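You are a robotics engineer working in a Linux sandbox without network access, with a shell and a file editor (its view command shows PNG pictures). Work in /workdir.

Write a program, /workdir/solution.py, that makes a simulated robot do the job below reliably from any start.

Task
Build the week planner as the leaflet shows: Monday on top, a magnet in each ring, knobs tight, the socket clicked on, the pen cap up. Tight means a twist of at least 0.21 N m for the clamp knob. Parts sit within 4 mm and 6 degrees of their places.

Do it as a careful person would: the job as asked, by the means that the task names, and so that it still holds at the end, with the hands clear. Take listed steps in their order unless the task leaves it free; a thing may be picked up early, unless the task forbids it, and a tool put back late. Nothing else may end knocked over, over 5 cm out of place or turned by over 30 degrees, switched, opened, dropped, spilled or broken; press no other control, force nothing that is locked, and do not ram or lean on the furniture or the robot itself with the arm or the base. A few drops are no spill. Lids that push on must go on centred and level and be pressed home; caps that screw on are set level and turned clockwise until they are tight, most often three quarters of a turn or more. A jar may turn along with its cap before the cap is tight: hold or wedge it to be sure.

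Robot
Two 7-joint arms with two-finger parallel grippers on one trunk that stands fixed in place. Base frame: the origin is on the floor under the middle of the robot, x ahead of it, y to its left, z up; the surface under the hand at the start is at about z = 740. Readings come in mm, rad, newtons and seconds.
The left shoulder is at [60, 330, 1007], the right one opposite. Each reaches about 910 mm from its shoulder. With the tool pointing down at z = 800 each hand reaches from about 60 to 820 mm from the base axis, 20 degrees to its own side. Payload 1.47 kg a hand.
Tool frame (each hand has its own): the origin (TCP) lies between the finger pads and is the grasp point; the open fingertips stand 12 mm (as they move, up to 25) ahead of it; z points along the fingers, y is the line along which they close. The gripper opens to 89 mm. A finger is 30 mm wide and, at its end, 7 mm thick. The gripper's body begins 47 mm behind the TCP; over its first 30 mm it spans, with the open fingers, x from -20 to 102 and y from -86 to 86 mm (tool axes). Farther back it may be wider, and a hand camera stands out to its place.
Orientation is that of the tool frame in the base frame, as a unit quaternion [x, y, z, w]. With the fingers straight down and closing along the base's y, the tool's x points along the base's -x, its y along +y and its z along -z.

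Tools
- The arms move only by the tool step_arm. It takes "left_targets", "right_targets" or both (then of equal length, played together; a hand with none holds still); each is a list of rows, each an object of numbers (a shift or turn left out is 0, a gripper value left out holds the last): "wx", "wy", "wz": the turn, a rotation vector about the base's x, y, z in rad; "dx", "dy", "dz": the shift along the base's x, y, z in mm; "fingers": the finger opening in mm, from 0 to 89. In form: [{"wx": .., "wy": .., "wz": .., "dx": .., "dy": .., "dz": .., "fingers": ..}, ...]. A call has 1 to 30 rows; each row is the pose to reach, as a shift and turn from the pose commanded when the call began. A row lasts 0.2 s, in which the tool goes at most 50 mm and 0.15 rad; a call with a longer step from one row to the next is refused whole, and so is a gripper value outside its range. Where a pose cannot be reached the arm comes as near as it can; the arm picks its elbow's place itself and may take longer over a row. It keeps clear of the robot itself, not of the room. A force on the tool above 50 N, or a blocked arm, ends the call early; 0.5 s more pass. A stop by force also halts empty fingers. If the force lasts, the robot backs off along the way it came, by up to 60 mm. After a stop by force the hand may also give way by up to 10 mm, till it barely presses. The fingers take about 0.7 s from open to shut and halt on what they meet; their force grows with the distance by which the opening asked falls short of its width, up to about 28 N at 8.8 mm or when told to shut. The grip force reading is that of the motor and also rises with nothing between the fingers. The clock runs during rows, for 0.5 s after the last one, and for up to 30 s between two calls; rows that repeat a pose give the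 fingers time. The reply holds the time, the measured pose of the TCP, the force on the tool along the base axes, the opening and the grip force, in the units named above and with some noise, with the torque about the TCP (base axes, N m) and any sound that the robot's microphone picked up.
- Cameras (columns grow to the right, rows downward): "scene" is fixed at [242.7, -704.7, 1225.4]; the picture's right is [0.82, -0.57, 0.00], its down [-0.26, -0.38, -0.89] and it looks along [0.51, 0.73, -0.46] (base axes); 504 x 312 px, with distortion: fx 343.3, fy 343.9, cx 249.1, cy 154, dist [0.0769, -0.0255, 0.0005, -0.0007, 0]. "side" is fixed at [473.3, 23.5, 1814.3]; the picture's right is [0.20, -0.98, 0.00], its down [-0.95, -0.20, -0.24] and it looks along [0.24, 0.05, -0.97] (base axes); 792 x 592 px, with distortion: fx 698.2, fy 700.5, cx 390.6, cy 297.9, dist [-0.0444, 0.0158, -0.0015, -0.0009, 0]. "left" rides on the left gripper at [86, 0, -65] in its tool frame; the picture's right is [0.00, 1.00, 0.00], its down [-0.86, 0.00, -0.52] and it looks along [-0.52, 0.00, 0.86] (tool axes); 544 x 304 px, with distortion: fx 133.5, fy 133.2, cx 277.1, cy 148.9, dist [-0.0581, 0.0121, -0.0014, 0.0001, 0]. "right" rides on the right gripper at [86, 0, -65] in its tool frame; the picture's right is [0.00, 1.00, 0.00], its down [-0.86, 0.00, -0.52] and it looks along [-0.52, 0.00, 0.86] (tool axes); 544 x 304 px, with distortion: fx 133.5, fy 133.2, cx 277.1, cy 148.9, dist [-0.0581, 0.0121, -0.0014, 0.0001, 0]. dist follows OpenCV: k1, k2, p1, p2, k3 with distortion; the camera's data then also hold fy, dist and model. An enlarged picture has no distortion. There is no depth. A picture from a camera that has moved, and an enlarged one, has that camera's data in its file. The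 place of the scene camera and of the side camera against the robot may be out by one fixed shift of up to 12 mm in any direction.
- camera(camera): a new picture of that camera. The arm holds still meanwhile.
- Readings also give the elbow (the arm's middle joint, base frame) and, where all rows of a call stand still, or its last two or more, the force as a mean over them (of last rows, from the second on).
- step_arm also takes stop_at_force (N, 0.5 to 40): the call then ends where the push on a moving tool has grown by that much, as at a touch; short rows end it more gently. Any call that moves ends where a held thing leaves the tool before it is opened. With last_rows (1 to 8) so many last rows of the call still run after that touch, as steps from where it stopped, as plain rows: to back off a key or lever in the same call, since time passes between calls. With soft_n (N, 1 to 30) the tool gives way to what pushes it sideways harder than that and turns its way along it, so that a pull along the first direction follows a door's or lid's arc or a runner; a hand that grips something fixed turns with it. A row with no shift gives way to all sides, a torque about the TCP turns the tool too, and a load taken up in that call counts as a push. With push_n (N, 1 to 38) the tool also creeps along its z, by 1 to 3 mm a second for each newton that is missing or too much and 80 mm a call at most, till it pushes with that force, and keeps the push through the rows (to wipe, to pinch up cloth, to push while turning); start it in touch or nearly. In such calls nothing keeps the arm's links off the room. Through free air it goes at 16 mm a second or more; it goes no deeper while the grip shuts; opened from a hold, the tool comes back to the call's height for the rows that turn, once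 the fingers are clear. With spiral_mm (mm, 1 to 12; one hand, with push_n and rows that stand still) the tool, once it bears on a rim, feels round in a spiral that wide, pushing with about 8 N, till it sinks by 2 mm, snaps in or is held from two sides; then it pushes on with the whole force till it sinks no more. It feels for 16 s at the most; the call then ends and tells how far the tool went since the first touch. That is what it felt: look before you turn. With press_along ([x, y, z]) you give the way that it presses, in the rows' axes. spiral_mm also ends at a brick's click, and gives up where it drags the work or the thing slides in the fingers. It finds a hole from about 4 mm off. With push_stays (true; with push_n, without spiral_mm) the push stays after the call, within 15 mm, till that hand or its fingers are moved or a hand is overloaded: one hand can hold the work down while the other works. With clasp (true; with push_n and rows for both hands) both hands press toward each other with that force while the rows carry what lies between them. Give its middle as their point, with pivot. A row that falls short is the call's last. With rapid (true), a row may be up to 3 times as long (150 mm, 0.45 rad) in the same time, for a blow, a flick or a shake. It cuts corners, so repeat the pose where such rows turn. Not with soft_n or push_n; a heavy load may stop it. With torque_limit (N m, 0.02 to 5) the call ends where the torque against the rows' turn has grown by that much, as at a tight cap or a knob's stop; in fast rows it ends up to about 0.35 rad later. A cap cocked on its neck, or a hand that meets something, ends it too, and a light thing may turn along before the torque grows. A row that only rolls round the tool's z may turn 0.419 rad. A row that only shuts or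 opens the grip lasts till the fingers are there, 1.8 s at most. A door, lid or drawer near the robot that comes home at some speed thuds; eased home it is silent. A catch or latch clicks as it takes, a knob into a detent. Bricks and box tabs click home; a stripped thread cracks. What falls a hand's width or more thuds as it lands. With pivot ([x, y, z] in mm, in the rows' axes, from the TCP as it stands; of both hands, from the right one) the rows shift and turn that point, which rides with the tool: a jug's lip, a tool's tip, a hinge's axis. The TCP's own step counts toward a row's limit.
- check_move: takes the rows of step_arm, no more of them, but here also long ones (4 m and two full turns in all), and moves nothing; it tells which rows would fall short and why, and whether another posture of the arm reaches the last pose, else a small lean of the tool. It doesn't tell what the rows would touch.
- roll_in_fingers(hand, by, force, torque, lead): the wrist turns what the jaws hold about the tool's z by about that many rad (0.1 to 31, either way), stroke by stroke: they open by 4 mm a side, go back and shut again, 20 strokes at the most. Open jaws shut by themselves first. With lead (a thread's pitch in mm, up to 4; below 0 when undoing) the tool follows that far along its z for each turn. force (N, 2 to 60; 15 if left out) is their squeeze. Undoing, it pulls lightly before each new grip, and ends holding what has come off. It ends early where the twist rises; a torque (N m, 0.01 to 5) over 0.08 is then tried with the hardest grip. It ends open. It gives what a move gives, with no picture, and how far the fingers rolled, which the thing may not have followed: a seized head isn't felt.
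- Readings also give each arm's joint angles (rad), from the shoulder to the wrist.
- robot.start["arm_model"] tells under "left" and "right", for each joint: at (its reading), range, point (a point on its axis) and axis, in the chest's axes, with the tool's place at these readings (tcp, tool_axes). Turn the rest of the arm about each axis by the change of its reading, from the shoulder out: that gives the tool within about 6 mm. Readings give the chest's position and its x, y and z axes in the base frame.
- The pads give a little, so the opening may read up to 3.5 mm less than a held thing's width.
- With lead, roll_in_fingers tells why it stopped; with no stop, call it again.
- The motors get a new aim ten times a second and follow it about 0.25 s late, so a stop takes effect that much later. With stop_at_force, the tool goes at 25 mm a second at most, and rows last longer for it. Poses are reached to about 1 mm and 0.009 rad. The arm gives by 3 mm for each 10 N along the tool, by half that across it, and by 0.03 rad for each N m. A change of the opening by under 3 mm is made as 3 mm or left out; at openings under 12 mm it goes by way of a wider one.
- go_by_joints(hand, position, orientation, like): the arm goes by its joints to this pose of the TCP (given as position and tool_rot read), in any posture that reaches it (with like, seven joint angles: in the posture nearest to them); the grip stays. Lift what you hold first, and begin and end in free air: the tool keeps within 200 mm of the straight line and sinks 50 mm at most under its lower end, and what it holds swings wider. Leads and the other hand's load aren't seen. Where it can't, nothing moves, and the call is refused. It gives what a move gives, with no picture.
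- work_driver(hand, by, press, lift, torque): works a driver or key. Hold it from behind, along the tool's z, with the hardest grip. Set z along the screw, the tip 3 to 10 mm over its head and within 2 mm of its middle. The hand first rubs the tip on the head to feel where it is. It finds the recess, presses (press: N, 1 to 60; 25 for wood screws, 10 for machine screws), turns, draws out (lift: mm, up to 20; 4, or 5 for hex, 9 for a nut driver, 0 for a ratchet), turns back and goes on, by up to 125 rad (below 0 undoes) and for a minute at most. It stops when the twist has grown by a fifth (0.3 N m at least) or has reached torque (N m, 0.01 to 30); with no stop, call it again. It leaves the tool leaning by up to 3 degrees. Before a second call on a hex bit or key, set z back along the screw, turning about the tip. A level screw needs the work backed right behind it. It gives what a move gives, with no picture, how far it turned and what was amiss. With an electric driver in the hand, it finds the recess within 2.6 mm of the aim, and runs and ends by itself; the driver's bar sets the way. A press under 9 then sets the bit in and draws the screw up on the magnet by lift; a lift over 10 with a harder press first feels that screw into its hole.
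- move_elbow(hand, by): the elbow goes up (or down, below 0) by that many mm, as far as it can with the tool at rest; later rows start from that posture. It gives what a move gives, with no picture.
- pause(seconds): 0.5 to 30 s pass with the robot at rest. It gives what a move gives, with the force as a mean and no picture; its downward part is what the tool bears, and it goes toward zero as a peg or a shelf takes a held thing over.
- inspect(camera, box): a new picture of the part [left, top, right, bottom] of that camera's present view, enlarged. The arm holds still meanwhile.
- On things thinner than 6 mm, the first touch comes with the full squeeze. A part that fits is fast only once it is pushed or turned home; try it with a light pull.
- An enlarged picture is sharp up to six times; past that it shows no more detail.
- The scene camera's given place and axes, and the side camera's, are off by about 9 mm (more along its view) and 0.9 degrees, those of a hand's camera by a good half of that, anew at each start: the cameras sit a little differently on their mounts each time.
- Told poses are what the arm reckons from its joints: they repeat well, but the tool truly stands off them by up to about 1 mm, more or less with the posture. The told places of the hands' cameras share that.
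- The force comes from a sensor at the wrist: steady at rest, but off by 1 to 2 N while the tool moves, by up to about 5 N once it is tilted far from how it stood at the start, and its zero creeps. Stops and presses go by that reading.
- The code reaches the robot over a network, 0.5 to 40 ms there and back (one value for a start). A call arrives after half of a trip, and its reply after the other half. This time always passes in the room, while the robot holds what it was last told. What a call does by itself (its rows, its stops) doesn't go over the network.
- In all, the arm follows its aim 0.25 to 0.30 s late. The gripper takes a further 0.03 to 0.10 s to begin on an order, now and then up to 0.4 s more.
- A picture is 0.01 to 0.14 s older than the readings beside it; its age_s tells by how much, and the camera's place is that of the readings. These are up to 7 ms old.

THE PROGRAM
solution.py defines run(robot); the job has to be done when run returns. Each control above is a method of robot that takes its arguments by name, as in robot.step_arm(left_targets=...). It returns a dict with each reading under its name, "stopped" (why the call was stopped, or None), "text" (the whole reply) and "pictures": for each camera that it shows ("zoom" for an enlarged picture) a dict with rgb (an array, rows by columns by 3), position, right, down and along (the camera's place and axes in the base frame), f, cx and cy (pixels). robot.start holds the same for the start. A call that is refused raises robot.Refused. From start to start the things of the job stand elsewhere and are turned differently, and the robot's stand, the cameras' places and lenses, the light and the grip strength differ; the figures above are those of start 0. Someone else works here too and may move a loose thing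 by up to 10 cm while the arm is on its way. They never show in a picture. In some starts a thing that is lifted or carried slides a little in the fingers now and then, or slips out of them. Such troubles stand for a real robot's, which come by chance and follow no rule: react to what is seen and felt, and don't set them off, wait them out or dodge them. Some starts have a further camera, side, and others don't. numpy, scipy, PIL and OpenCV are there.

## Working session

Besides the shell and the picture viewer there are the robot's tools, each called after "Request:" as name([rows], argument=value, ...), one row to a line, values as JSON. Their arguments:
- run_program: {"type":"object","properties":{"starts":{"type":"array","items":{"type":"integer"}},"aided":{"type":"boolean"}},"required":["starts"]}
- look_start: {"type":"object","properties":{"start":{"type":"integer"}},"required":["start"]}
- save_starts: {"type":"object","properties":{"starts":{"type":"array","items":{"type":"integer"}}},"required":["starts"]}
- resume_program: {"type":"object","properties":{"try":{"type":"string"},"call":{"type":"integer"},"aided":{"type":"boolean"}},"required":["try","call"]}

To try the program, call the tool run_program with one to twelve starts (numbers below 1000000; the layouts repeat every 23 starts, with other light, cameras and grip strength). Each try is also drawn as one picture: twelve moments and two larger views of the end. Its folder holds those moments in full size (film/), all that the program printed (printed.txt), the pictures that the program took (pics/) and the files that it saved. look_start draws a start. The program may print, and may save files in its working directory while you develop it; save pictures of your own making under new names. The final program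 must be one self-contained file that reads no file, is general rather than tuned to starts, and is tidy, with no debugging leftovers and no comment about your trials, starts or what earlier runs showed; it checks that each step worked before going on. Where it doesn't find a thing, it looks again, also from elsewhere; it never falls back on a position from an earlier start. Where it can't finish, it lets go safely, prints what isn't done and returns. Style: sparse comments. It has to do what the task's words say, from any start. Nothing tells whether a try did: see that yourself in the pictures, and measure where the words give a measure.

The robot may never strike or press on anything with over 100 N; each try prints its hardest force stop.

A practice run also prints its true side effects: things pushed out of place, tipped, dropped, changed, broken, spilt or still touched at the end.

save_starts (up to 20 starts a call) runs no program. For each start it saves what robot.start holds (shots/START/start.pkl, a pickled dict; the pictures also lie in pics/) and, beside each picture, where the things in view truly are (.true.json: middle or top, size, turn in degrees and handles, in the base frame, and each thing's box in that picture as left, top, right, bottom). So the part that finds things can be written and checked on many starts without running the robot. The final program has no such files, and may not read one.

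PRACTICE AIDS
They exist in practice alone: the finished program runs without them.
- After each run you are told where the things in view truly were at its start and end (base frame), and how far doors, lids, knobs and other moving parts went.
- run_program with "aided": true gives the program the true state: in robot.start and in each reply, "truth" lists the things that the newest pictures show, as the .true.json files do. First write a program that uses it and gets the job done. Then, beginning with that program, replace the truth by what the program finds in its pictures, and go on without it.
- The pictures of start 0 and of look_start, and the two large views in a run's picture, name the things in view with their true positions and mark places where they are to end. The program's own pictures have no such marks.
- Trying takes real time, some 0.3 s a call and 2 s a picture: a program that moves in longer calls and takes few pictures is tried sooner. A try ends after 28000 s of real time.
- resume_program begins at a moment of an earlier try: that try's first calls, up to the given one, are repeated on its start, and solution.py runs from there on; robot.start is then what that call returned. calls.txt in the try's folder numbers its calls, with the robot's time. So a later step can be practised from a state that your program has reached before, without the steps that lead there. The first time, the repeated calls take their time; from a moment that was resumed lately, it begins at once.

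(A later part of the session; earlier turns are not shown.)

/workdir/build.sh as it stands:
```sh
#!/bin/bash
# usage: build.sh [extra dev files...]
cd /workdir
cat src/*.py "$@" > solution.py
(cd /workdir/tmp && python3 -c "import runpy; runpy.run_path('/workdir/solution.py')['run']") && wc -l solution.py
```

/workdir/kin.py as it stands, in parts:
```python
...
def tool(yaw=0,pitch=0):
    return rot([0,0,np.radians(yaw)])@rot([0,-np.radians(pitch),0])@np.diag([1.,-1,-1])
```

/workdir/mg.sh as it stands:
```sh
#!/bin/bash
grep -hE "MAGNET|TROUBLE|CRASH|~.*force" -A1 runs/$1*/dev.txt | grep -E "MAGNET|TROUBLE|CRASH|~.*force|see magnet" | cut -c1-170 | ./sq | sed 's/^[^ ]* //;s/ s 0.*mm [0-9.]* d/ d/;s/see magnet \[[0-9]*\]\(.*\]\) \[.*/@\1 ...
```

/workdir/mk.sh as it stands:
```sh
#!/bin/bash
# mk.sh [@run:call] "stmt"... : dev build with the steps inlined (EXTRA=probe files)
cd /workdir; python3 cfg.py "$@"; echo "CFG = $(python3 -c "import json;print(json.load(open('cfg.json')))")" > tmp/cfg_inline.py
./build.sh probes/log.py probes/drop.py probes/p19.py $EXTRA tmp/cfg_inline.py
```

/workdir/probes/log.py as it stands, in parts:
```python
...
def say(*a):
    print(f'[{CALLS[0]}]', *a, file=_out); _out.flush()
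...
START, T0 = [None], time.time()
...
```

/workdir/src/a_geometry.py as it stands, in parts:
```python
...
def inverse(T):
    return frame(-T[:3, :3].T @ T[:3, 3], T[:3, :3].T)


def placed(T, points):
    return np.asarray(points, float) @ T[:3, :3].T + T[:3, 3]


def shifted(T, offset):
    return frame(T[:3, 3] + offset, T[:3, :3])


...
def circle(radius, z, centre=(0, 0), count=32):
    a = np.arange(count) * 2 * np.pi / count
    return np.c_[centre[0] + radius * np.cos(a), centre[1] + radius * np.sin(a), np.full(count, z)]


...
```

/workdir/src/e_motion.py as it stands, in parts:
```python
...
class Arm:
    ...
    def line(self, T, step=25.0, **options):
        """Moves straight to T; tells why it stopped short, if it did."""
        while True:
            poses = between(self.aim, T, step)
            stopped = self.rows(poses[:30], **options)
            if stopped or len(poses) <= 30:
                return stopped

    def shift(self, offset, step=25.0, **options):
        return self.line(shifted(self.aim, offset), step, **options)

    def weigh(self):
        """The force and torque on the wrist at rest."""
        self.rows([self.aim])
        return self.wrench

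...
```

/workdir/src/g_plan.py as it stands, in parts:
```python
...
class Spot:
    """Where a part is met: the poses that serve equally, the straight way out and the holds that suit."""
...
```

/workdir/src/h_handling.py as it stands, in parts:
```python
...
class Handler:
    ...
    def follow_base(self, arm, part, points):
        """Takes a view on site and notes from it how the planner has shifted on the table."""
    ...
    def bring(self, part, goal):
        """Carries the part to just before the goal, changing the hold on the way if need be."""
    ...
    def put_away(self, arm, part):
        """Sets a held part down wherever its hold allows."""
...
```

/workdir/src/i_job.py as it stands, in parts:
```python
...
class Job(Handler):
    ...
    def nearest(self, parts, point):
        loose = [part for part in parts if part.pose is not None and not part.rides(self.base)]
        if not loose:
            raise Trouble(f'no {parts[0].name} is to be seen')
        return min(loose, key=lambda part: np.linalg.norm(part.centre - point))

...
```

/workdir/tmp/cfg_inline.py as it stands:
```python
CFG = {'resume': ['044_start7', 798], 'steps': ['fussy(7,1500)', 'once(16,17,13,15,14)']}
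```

```bash
cd /workdir
for r in 041 044; do echo == $r; sed -n '/def stick_magnet/,/def stow_eraser/p' $(ls runs/${r}_*/solution.py | head -1) | sed -n '7,22p' | cut -c5-140; done; for d in runs/03[7-9]* runs/04[0-4]*; do echo $d; grep -E "MAGNET|creep|fallen" $d/dev.txt | cut -c1-110 | ./sq | sed 's/^[^ ]* //;s/creep //;s/tilt /t/;s/ yaw.*/\\n/;s/TROUBLE.*/FELL\\n/;s/MAGNET//' | tr '\n' ' ' | sed 's/\\n/\n/g' | cut -c1-150 | head -14; done; tail -4 runs/051*/dev.txt | cut -c1-260 | ./sq;  sed -n '/^def trials/,/^CFG/p' runs/051*/solution.py | tail -4 | cut -c1-200
```

```text
== 041
    arm, seated = berth.arm, berth.pose @ inverse(magnet.offset)
    self.view_on_site(arm, magnet, around, 0.35)
    rest = arm.weigh()[0]
    arm.line(shifted(seated, 8 * out), 8, stop_at_force=3)
    for allowed in (2.7, 2.7, 3.0, 3.3, 3.6, 4.0):
        self.press_on(arm, seated, out, rest)
        magnet.put(berth.pose, self.base)
        arm.grip(berth.opening)
        views = [self.view_on_site(arm, magnet, around, 0)]
        sighting = Sighting(magnet.kind, ring, views, (4, 4, 0.7, 0.5, 0.5, 0), ring[:3, :3])
        seen, miss = sighting.quality > 0.12, ring[:3, :2] @ placed(inverse(ring), sighting.pose[:3, 3])[:2]
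        if seen and np.linalg.norm(miss) < allowed:
            return arm.line(backed(arm.aim), 20)
        arm.slide(shifted(seated, miss * seen), out, 5)
        arm.grip(4)
        if arm.width < 10:
== 044
    arm, seated = berth.arm, berth.pose @ inverse(magnet.offset)
    self.view_on_site(arm, magnet, around, 0.35)
    rest, sag = arm.weigh()[0], MAGNET_SAG
    arm.line(shifted(seated, 8 * out), 8, stop_at_force=3)
    for allowed in (2.4, 2.4, 2.7, 3.0, 3.3, 3.6, 4.0):
        rise = self.press_on(arm, seated, out, rest, sag)
        magnet.put(berth.pose, self.base)
        arm.grip(berth.opening)
        views = [self.view_on_site(arm, magnet, around, 0)]
        sighting = Sighting(magnet.kind, ring, views, (4, 4, 0.7, 0.5, 0.5, 0), ring[:3, :3])
        seen, miss = sighting.quality > 0.12, ring[:3, :2] @ placed(inverse(ring), sighting.pose[:3, 3])[:2]
        if seen and np.linalg.norm(miss) < allowed:
            return arm.line(backed(arm.aim), 20)
        sag = np.clip(rise - miss[2], 1, 7) if seen and rise else sag
        arm.slide(shifted(seated, miss * seen), out, 5)
        arm.grip(4)
runs/037_start12
runs/038_start12
 [0 1.37 -1.07] true[-1.2 1.3 -0.4] y-89 t90  [0 0.71 0.09] true[-1.1 -0.1 0.7] y90 t90  [0.02 0.46 -11.27] true[-2.5 -0.5 -10.5] y91 t90  [0 0.23 -1.
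 
runs/039_start12
runs/041_start3
runs/041_start8
runs/042_start0
 [-11.9 -1 3] t90
  [-11 -0.5 -0.1] t90
  [-10.7 -1 2] t90
  [-12.1 -1.5 -0.1] t90
 
runs/042_start7
runs/043_start3
runs/043_start5
 [-12 -1 -1] t90
 
runs/044_start0
 [-11 0 0] t90
  [-11 0 1] t90
 FELL
  [-12 1 1] t90
  [-12 1.5 2.9] t90
 
runs/044_start7
 [-12.1 -1.5 1.9] t90
  [-12 -1.5 1] t89
  [-11.1 -1.5 1.8] t90
  [-10.9 -1.5 3] t90
 FELL
 
[1300] TRIAL 1 161 7.5:0.0 7.5:0.0 6.2:-0.4 5.7:0.2 5.3:1.7 no 12.4:-0.7 166
[1322] TRIAL 1 167 7.7:0.0 7.6:-0.1 6.8:-0.2 5.6:0.6 5.5:1.9 no 12.6:-0.5 172
[1332] creep T7.1:1.7
[1336] TRIAL base true[-4 2 0] y-89 t0 true[-4.7 0.3 1.1] y-87 t91 true[-7.7 -0.7 -36.9] y-55 t108
        if arm.width < 10: say('TRIAL lost'); break
    arm.creep(-out, 1.5, 14); magnet.put(berth.pose, job.base); arm.picture(); t = truly(magnet); arm.grip(36); arm.line(backed(arm.aim), 20)
    arm.picture(); say('TRIAL base', truly(job.base), t, truly(magnet))
CFG = {'resume': ['044_start7', 798], 'steps': ["trials(job,4,'AAAAAAAA')", "trials(job,1,'AAAAA')"]}
```

```bash
cd /workdir && sed -n '/def press_on/,/def stow_eraser/p' runs/044_start0/solution.py | cut -c5-140 | head -14; for d in runs/03[5-9]* runs/04[2-4]*; do echo $d; grep -E "press|see magnet.*n 1[2-7]|MAGNET|fallen" $d/dev.txt | grep -E -A1 "press" | grep -v '^--' | ./sq | sed 's/^[^ ]* //;s/ s 0.*mm [0-9.]* d/ d/;s/see magnet \[[0-9]*\]\(.*\]\) \[.*/@\1/' | cut -c1-130| tr '\n' '#' | sed 's/#@/ |/g' | tr '#' '\n' | head -12; done; grep MAGNET runs/038*/dev.txt | ./sq | cut -c1-90
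```

```text
def press_on(arm, seated, out, rest, sag):
    """Touches the held magnet to its strip, higher if it does not cling yet and so will sag; tells by how much."""
    for rise in (0, sag) * 2:
        arm.slide(shifted(seated, rise * Z), out, 1)
        arm.creep(-out, 1.2, 20, rest)
        clings = arm.creep(out, 1.0, 5, rest)
        if clings == (rise == 0):
            break
    arm.creep(-out, 0 if clings else 1.2, 8, rest)
    return rise

def stow_eraser(self):
press_on(arm, seated, out, rest, sag):
r = _press_on(arm, seated, out, rest, sag); say('  press_on', *CREEPS, (arm.pose - seated)[:3, 3].round(1), (arm.wrench[0] - rest).round
runs/035_start12
runs/036_start12
runs/037_start12
runs/038_start12
runs/039_start12
press 25 -90 right [0.12 0.57 6.88] [-0.6 -0.1 1.1] [0.03 -0.03 0.01]
press 25 -90 right [0.12 0.57 6.68] [-0.3 -0.3 2.3] [0.01 -0.06 0.01]
press 25 -90 right [-0.38 0.37 6.48] [-0.3 0.1 4.2] [0.02 0.01 -0.01]
press 25 -90 right [0.22 0.87 6.28] [0 -0.6 5.7] [-0.04 -0.01 0]
press 25 -90 right [0.12 0.67 6.18] [0.1 -0.1 6.9] [-0.01 -0.02 0]
press 25 -90 right [0.52 1.07 5.88] [0.3 -0.1 8.5] [-0.01 -0.04 -0.02]
press 25 -90 right [0.62 0.97 5.28] [0.2 -0.6 9.2] [-0.03 -0.03 0]
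press 25 -90 right [1.02 1.07 5.08] [0.3 -1 10.7] [-0.02 -0.03 0.02]
press 25 -90 right [1.02 1.07 4.78] [0.8 -0.8 12] [-0.07 0 0]
press 25 -90 right [1.02 1.27 4.18] [0.8 -1.2 13.4] [-0.08 -0.01 0.01]
press 25 -90 right [1.42 1.47 4.08] [0.8 -1.4 13.6] [-0.1 -0.02 0.01]
press 25 -90 right [2.02 1.37 3.78] [1 -0.8 14.5] [-0.06 0.01 0.02]
runs/042_start0
press_on T9.0 f2.8 T3.0 f2.4 T2.2 [1.2 -0.5 5.6] [-2.4 -0.3 0.1] | q 0.45 d [-0.17 -1.01 3.3]
press_on T0.7 f1.9 T2.7 T2.6 T2.3 f2.2 T3.0 f2.1 T2.0 [3.5 -0.2 5.1] [-1.4 0.3 -0.3] | q 0.45 d [-0.12 -1.13 2.42]
press_on T10.1 f2.9 T2.6 f3.5 T3.8 [1.7 -0.5 5.1] [-2.3 -0.6 -0.1] | q 0.37 d [-0.1 -0.97 -0.27]
press_on T10.3 f2.5 T3.3 f2.3 T2.3 [2.7 0.1 5.1] [-2.3 0 0.1] | q 0.51 d [-0.1 -0.59 2.22]
press_on T9.3 T1.3 T0.7 [0.4 0.2 -0.6] [-1.1 -0.4 -2.1] | q 0.44 d [-0.45 -0.68 -0.15]
runs/042_start7
runs/043_start3
runs/043_start5
press_on T11.4 f3.2 T2.9 f2.9 T2.9 [2.9 -0.1 3.6] [-1.4 -0.6 -0.4] | q 0.47 d [-0.31 -1.1 -0.71]
runs/044_start0
press_on T8.1 T3.3 T2.3 [-0.7 -0.1 0.4] [-0.4 0.4 0.2] | q 0.43 d [-0.1 -0.51 -0.15]
press_on T9.6 f3.0 T3.3 f2.3 T2.6 [1.8 -0.4 3.8] [-2.3 -0.4 0.6] | q 0.38 d [-0.18 -0.23 1.02]
press_on T10.1 f3.7 T3.9 f3.2 T3.2 [2.5 -0.4 4.4] [-1.5 -0.1 0.6] | q 0.01 d [-0.07 -0.25 -2.32]
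press_on T8.4 f3.0 T2.8 f3.3 T3.3 [0.8 0.1 4] [-1.7 0.8 0.1] | q 0.49 d [-0.11 0.36 2.51]
press_on T0.3 T1.6 T1.4 [2.9 0.1 1.1] [-0.9 -0.3 3] | q 0.49 d [-0.21 0.07 0.17]
press_on T8.7 f3.7 T4.1 f2.8 T2.8 [0.5 -0.1 3.8] [-2.6 -0.8 -0.3] | q 0.48 d [-0.09 0.42 2.84]
press_on T0.2 T0.7 T0.5 [1.3 0.1 2] [-0.2 -0.9 3.3] | q 0.48 d [0.14 0.82 2.73]
press_on T0.0 T1.1 T0.6 [0.1 0.3 2.2] [-0.2 -0.2 3.4] | q 0.49 d [0.19 1.18 1.85]
runs/044_start7
press_on T9.4 f3.1 T3.6 f3.0 T3.4 [2 -0.3 4.1] [-2 -0.4 -0.1] | q 0.44 d [-0.11 -0.78 1.44]
press_on T8.4 f3.7 T4.2 f3.6 T3.9 [1.1 -0.2 3.8] [-2.3 0.2 0.3] | q 0.37 d [0.02 -1.07 1.02]
press_on T8.9 f3.3 T3.7 f3.1 T3.2 [1.7 -0.1 4] [-2.3 0 0.1] | q 0.54 d [-0.26 -0.36 1.59]
press_on T8.7 f3.0 T3.3 f3.3 T3.3 [0.5 -0.5 3.9] [-2.6 -0.4 0.5] | q 0.55 d [0.43 -0.7 1.7]
press_on T8.2 f3.2 T3.2 f3.1 T3.2 [0 0.2 3.9] [-2.5 -0.7 0.1] | q 0.01 d [0.63 0.69 6.75]
[820] MAGNET [0 1.37 -1.07] true[-1.2 1.3 -0.4] y-89 t90
[863] MAGNET [0 0.71 0.09] true[-1.1 -0.1 0.7] y90 t90
[972] MAGNET [0.02 0.46 -11.27] true[-2.5 -0.5 -10.5] y91 t90
[1003] MAGNET [0 0.23 -1.11] true[-1.5 -0.5 -0.5] y90 t90
[1040] MAGNET [0.01 -1.22 -2.33] true[-1 -1 -1.2] y90 t90
[1054] MAGNET [0.01 -0.56 -1.55] true[-1 0 -0.2] y90 t90
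[1148] MAGNET [0.03 -3.14 -7.86] true[-18.4 0.6 -27.4] y-58 t180
```

```bash
cd /workdir && sed -n '/def stick_magnet/,/def stow_eraser/p' runs/036_start12/solution.py | cut -c5-150 | sed -n '3,36p'; for d in runs/035* runs/036* runs/037*; do echo $d; grep -vE "see |site|found|STEP|real" $d/dev.txt | ./sq | sed 's/^[^ ]* //;s/^TAKE.*->/->/' | cut -c1-150 | head -22; done
```

```text
    ring = self.strips[level].pose @ self.rings[level]
    magnet = self.nearest(self.magnets, ring[:3, 3])
    for height, spins in ((4, magnet.kind.spins[::12]), (7, magnet.kind.spins)):
        poses = [shifted(ring, height * Z) @ spin for spin in spins]
        spot = Spot(poses, 35 * ring[:3, 2], lambda hold: hold.tool[2, 2] < -0.8)
        if Planner(self.room, magnet).direct(self.here(magnet), spot):
            break
    berth = self.bring(magnet, spot)
    arm = berth.arm
    self.view_on_site(arm, magnet, placed(ring, circle(70, 0)), 0.38)
    if self.lower(magnet, berth.pose, 0, 1.2) > 4:
        arm.shift(spot.lift)
        raise Trouble('something keeps the magnet off its ring')
    magnet.put(shifted(berth.pose, -height * Z), self.base)
    try:
        self.centre_magnet(magnet, arm, shifted(arm.aim, -height * Z), berth.opening)
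    finally:
        arm.grip(berth.opening)
        arm.line(backed(arm.aim), 20)

def centre_magnet(self, magnet, arm, seated, opening):
    """Lets go of the magnet, sees where it has stuck and slides it onto its ring."""
    ring = magnet.pose
    arm.grip(19)
    for _ in range(4):
        arm.grip(opening)
        views = [self.view_on_site(arm, magnet, placed(ring, circle(70, 0)), 0.3)]
        sighting = Sighting(magnet.kind, ring, views, (4, 4, 0.7, 0.5, 0.5, 0), ring[:3, :3])
        seen, miss = sighting.quality > 0.12, ring[:3, :2] @ placed(inverse(ring), sighting.pose[:3, 3])[:2]
        if seen and np.linalg.norm(miss) < 1.8:
            return
        arm.line(shifted(seated, miss * seen), 5)
        arm.grip(4)
        if arm.width < 10:
runs/035_start12
TROUBLE the ring on the Monday strip is not to be seen
TROUBLE the ring on the Monday strip is not to be seen
-> [602 13 918] z[0.97 -0.25 0] x[0.3 1 0]
held 15.4 true[-1.7 0 0.7] y-67 t0
lower end [-0.3 0.1 -0.8 -0.1 -0.1 0] F [-2.3 0.1 0.8 0 0 -0.1] steps 9 maxlat 2.3 maxT 0.08 Fz 2:-2 2:-1 -0:1 -1:2
MAGNET true[-1.2 0.8 1.6] y-88 t91
-> [608 44 888] z[1 0 0] x[0 1 0]
held 15.4 true[-0.4 -1 0.9] y-68 t0
lower end [0.1 0.3 -0.1 0 0.1 0.1] F [-1.9 1.2 0.8 0 0 0] steps 8 maxlat 1.9 maxT 0.04 Fz 2:-2 -0:2
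MAGNET true[-1.1 -0.1 -0.3] y90 t90
-> [608 -28 858] z[1 0 0] x[0 -1 0]
held 15.4 true[1.2 0.7 -0.1] y-118 t0
lower end [-0.3 -0.1 0 0 0.3 0.2] F [-1.7 0.7 0.2 0 0 0] steps 8 maxlat 1.7 maxT 0.03 Fz 0:1 0:2
MAGNET true[-0.5 -0.5 -0.5] y90 t90
-> [608 80 828] z[1 0 0] x[0 -1 0]
held 14.7 true[0.3 0.5 -0.7] y-108 t0
lower end [0.1 0 1.8 -0.2 -0.1 -0.2] F [-1.9 -0.2 1.1 0 -0.1 0] steps 7 maxlat 1.9 maxT 0.17 Fz 2:-1 2:-1 2:2
MAGNET true[-1 0 -2.2] y90 t90
-> [609 9 805] z[0.97 0 -0.26] x[0.3 0 1]
held 15.4 true[-0.4 0.7 -0.3] y177 t0
lower end [0.2 0.4 1.8 0 -0.3 -0.2] F [0.8 0 -2.6 0.1 0 -0.1] steps 4 maxlat 0.8 maxT 0.11 Fz 
TROUBLE the magnet has fallen off
runs/036_start12
ring 34.5 0.393 -0.014
ring -36.5 0.426 -0.001
ring 71.0 0.515 -0.001
ring -0.5 0.756 0.003
ring 36.0 0.706 -0.012
-> [602 13 917] z[0.97 -0.25 0] x[0.3 1 0]
held 15.4 true[-1.6 0.1 0.1] y-67 t0
PROFILE 4 |p1.2 3.8:0.5 3.9:0.5 2.2:-0.9 2.1:0.1 1.0:0.5 0.3:1.1 0.0:2.1 |t [-1 3 12 90 91] |o36 [-1 3 13 90 90] |o4 [-1 3 12 90 91] |z-3 -0.8:1.0(1,4
-> [608 44 891] z[0.97 0 -0.26] x[-0.3 0 -1]
held 15.4 true[-0.3 -0.7 0] y-68 t0
PROFILE 3 |p1.2 4.3:0.1 2.7:-0.7 3.1:-0.1 2.0:0.2 1.6:0.6 0.5:1.5 |t [0 4 11 90 90] |o36 [1 -1 12 90 91] |o4 [0 -1 12 90 91] |z-3 0.1:0.6(-0,3) |t [0 
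-> [608 -28 857] z[1 0 0] x[0 -1 0]
held 15.4 true[0.6 0.6 0.3] y-118 t0
PROFILE 2 |p1.2 4.2:-0.4 3.2:-0.3 1.5:-0.7 1.6:-1.1(-0,1) 1.0:0.6(0,1) 0.5:1.3 |u1.2 0.5:0.2 1.5:-0.2 1.8:-1.6(-1,-1) |t [2 4 14 90 90] |o19 [2 4 13 9
-> [608 80 831] z[0.97 0 -0.26] x[0.3 0 1]
held 15.4 true[-1.5 0 0.2] y-108 t0
PROFILE 1 |p1.2 4.2:-0.1 3.3:-0.1 2.3:-5.9(-1,-2) 1.5:-0.3 1.7:0.1 0.8:0.6 0.1:1.0 -0.1:2.0 |u1.2 -0.1:1.9 -0.1:0.6 0.6:0.0 1.7:0.0 2.9:-0.1 |t [0 5 1
-> [607 9 804] z[0.87 0 -0.5] x[0.5 0 0.9]
held 15.4 true[-0.5 -1.1 0.6] y177 t0
PROFILE 0 |p1.2 3.7:0.4 3.9:0.4 3.0:0.0 1.6:0.5 1.5:2.0 |u1.2 1.5:0.7 2.5:0.3 3.6:0.6 4.6:0.4 4.4:0.3 |p0.5 4.5:0.3 3.3:0.0 2.3:0.0 2.3:0.4 1.3:0.2 1.
relay eraser right c5.2 h[4 0 29] o53 [814 -368 769] z[0.23 -0.11 -0.97] x[0.9 -0.4 0.3] -> [536 -160 769] z[0.26 0 -0.97] x[1 0 0.3] + right c3.9 h[0
-> [536 -160 769] z[0.26 0 -0.97] x[1 0 0.3]
runs/037_start12
```

```bash
cd /workdir
cat > probes/p21.py <<'E'
def trials(job, level, plan):
    strip = job.strips[level]; ring = strip.pose @ job.rings[level]
    magnet, out = job.nearest(job.magnets, ring[:3, 3]), ring[:3, 2]
    spot = Spot([ring @ spin for spin in magnet.kind.spins[6::12]], 35 * out, lambda hold: hold.tool[2, 2] < -0.95)
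    berth = job.bring(magnet, spot); arm, seat = berth.arm, inverse(strip.pose) @ berth.pose
    job.follow_base(arm, magnet, placed(ring, circle(70, 0))); seated = strip.pose @ seat @ inverse(magnet.offset)
    def F(): return (arm.wrench - rest)[0]
    def st(): d = (arm.pose - seated)[:3, 3]; return '%.1f,%.1f:%.1f,%.1f' % (d @ out, d[2], F() @ out, F()[2])
    def P(gap, slope): return shifted(seated, gap * out + slope * (2.5 - gap) * Z)
    for how, slope in plan:
        if time.time() - T0 > 1300: break
        arm.line(P(8, slope), 8); rest = arm.weigh(); rec = []
        if how == 'step':
            arm.line(P(5.5, slope))
            for k in range(1, 14):
                arm.line(P(5.5 - 0.8 * k, slope)); rec.append(st())
                if F() @ out > 1.2 or F()[2] < -0.5: break
        else:
            arm.line(P(0.7, slope), how); rec.append(st())
        arm.shift(0.6 * Z + 0.8 * out * (F() @ out > 0.5)); rec = rec[-3:] + ['up', st()]
        on = F()[2] < -0.4 - max(F() @ out, 0)
        if on:
            rec.append('down'); peak = 0
            for k in range(12):
                arm.shift(-0.7 * Z); rec.append('%.1f' % F()[2]); peak = max(peak, F()[2])
                if peak > 1.5 and F()[2] < 0.6: break
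        for k in range(12):
            if F() @ out > 1.2: break
            arm.shift(-0.8 * out)
        d = (arm.pose - seated)[:3, 3] @ out + 0.4; seated = shifted(seated, d * out)
        say('TRIAL', level, how, slope, 'ON' if on else '--', *rec, 'd%.1f' % d)
        if arm.width < 10: say('TRIAL lost'); break
    arm.line(P(8, 0), 8); arm.line(P(35, 0), 10); job.put_away(arm, magnet)
E
EXTRA=probes/p21.py ./mk.sh @044_start7:798 "[trials(job,l,[('step',.6),('step',.6),(1,.6),(8,.6)]*2+[('step',1),(1,1),(8,1)]) for l in (3,1)]" "trials(job,0,[('step',.3),('step',.3),(1,.3),(8,.3)]*2)"
```

```text
2472 solution.py
```

Request:
resume_program(try="044_start7", call=798, aided=true)

```text
start 7: the program ran to its end; ended at 1732 s after 419 calls; force stops 0; side effects: none; picture: runs/059_start7/film.png
truly, at the start (base frame, mm): planner base middle [699.0, 53.0, 760.0], turned -115.0 degrees; grooved post middle [714.0, -154.0, 751.0], turned -82.0 degrees; grooved post middle [696.0, -228.0, 751.0], turned -89.0 degrees; head rail middle [666.0, -284.0, 750.0], turned 4.0 degrees; day strip middle [729.0, 360.0, 759.0], turned -90.0 degrees; pin magnet middle [559.0, 146.0, 751.0], turned -70.0 degrees; day strip middle [553.0, 373.0, 755.0], turned -90.0 degrees; pin magnet middle [531.0, 94.0, 751.0], turned -107.0 degrees; day strip middle [787.0, 340.0, 743.0], turned -91.0 degrees; pin magnet middle [531.0, 46.0, 751.0], turned -88.0 degrees; day strip middle [573.0, 353.0, 743.0], turned -90.0 degrees; pin magnet middle [555.0, -9.0, 751.0], turned -87.0 degrees; day strip middle [671.0, 333.0, 759.0], turned -105.0 degrees; pin magnet middle [535.0, -97.0, 751.0], turned -76.0 degrees; planner pen middle [825.0, 320.0, 751.0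], turned -180.0 degrees; mini eraser middle [879.0, -278.0, 753.0], turned -8.0 degrees
truly, at the end (base frame, mm): planner base middle [610.0, 19.0, 760.0], turned -89.0 degrees; grooved post middle [628.0, 134.0, 856.0], turned -89.0 degrees; grooved post middle [632.0, -96.0, 856.0], turned 91.0 degrees; head rail middle [629.0, 19.0, 944.0], turned 91.0 degrees; day strip middle [630.0, 17.0, 795.0], turned -89.0 degrees; pin magnet middle [521.0, 220.0, 752.0], turned -85.0 degrees; day strip middle [630.0, 18.0, 825.0], turned -89.0 degrees; pin magnet middle [540.0, -240.0, 752.0], turned -151.0 degrees; day strip middle [630.0, 19.0, 855.0], turned -89.0 degrees; pin magnet middle [619.0, -179.0, 752.0], turned -88.0 degrees; day strip middle [630.0, 20.0, 885.0], turned -89.0 degrees; pin magnet middle [561.0, -179.0, 752.0], turned -72.0 degrees; day strip middle [630.0, 20.0, 915.0], turned -89.0 degrees; pin magnet middle [675.0, -210.0, 751.0], turned 88.0 degrees; planner pen middle [825.0, 320.0, 751.0], turned -180.0 degrees; mini eraser middle [879.0, -278.0, 753.0], turned -8.0 degrees
```

```bash
cd /workdir && grep -E "TRIAL|CRASH|TROUBLE|~" runs/059*/dev.txt | cut -c1-190 | ./sq | sed 's/^[^ ]* TRIAL//'
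```

```text
 3 step 0.6 ON 0.7,1.3:-0.7,-0.5 0.8,1.3:-0.7,-0.2 0.2,1.3:-0.0,-1.6 up -0.0,1.9:-0.0,-1.7 down -1.8 -1.3 1.4 3.4 3.5 -2.0 d-1.9
 3 step 0.6 ON 3.1,0.1:0.2,-0.1 2.4,0.4:0.1,-0.2 1.9,0.5:0.3,-1.7 up 1.4,1.2:0.3,-1.8 down -1.6 0.1 1.1 2.6 3.8 -1.9 d0.4
 3 1 0.6 -- 0.9,1.8:0.8,-0.2 up 1.0,1.8:0.5,-0.1 d1.1
 3 8 0.6 -- 0.5,1.4:-0.0,0.0 up 0.8,2.3:0.1,0.0 d-0.1
 3 step 0.6 ON 2.3,0.8:0.1,0.0 1.3,1.1:0.1,-0.1 1.1,1.2:0.1,-1.4 up 0.9,1.7:-0.0,-1.4 down -1.4 -0.9 1.6 2.3 3.8 -2.2 d-0.9
 3 step 0.6 -- 2.9,-1.6:4.5,-0.3 up 3.1,-1.4:2.3,-1.4 d3.5
 3 1 0.6 -- 0.9,1.1:0.1,0.0 up 0.8,2.3:0.2,-0.1 d-2.8
 3 8 0.6 ON 0.9,0.3:-0.1,-1.8 up 1.0,1.8:-0.0,-1.4 down -1.5 -1.4 -1.4 -1.5 -1.1 1.5 2.3 3.6 3.8 -1.6 d0.8
 3 step 1 -- 1.9,-2.9:1.9,-1.5 up 5.5,-0.2:7.9,2.0 d5.9
 3 1 1 -- 0.4,1.8:-0.1,-0.1 up 0.6,2.8:0.1,-0.1 d-7.0
 3 8 1 ON 1.0,1.5:0.8,-1.8 up 1.5,2.4:-0.8,-1.8 down -1.5 -1.0 -0.1 1.6 3.6 3.4 1.0 0.0 d1.3
 1 step 0.6 -- 2.1,0.1:0.5,0.0 1.6,1.2:1.1,-0.3 1.2,1.2:2.4,0.2 up 1.2,1.9:2.3,-0.5 d1.6
 1 step 0.6 ON 1.4,1.1:0.7,1.5 1.3,1.1:0.4,0.7 0.6,1.3:1.1,-1.2 up 0.6,1.5:0.3,-2.8 down -2.3 -1.3 1.4 2.5 -2.5 d0.6
 1 1 0.6 ON 2.3,-0.0:1.8,-3.6 up 1.8,1.6:1.7,-3.6 down -2.9 -2.6 -1.8 -1.3 1.3 2.7 -3.0 d2.4
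 1 8 0.6 -- 1.4,1.1:7.6,-0.5 up 1.7,1.3:5.8,-2.3 d2.1
 1 step 0.6 ON 4.0,-1.1:0.0,0.1 3.0,-0.1:0.2,0.0 1.0,-0.1:-2.1,-1.6 up 1.0,-0.5:-2.8,-2.0 down -1.9 -0.8 -0.8 0.6 0.6 3.0 -1.8 d0.2
 1 step 0.6 -- 4.3,-1.0:0.4,0.0 3.4,-0.0:0.3,-0.1 3.1,0.4:1.6,-0.3 up 3.2,0.9:1.0,0.1 d3.5
 1 1 0.6 -- 1.2,1.5:0.1,-0.2 up 1.0,1.7:0.2,0.1 d0.1
 1 8 0.6 -- 0.6,1.5:0.0,0.0 up 0.6,2.2:0.1,0.0 d-0.2
 1 step 1 -- 0.6,2.2:-0.0,0.1 -0.1,2.6:0.9,-0.1 -0.2,3.5:1.7,-0.5 up -0.3,4.9:0.6,-0.1 d-0.3
 1 1 1 -- 1.2,2.2:-0.0,0.3 up 1.0,2.9:0.2,0.0 d0.6
 1 8 1 -- 0.5,1.9:0.2,0.2 up 0.6,2.4:-0.2,-0.1 d-0.1
 0 step 0.3 ON 3.0,-0.1:0.1,0.0 2.4,0.1:0.1,0.0 1.0,-1.0:-0.4,-1.7 up 1.0,-0.9:-1.7,-2.4 down -2.7 -1.7 -1.6 0.4 1.1 4.0 3.4 3.6 3.0 4.0 5.7 8.5 d1.4
 0 step 0.3 ON 0.6,-0.3:0.3,0.0 0.8,-0.3:0.0,0.3 0.2,-0.3:2.3,0.9 up 0.3,-0.2:0.1,-2.2 down -1.1 -0.6 1.9 -3.1 d0.7
 0 1 0.3 -- 3.0,-1.1:3.5,0.2 up 2.8,0.1:2.7,-0.7 d3.2
 0 8 0.3 -- 0.9,-0.4:0.0,0.0 up 0.5,0.9:0.1,0.0 d0.3
 0 step 0.3 -- 1.1,-0.4:0.3,0.0 0.2,-0.5:0.8,0.0 0.1,0.1:1.7,-0.6 up 0.1,0.5:1.4,-0.1 d0.5
 0 step 0.3 -- -0.3,-0.7:0.7,0.2 -0.3,-0.7:0.7,-0.2 -0.3,-0.7:2.6,-0.7 up -0.5,0.2:2.5,-0.6 d-0.1
 0 1 0.3 -- 0.8,-0.4:0.0,-0.1 up 0.8,-0.4:-0.0,0.1 d0.5
 0 8 0.3 -- 1.5,-0.9:-0.3,-0.1 up 1.3,-0.3:0.3,0.0 d0.2
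[1217] ~ step_arm stopped in row 12 (right hand): the held thing left the tool; the commanded pose is now the measured one
[1217] TROUBLE the right arm was stopped on its way
[1217] CRASH , berth.spot.way_out(tool)]) | File "solution.py", line 1006, in travel | if not self.reach(T, *arguments, **options): | File "solution.py", line 1018, in reach | if path is not
```

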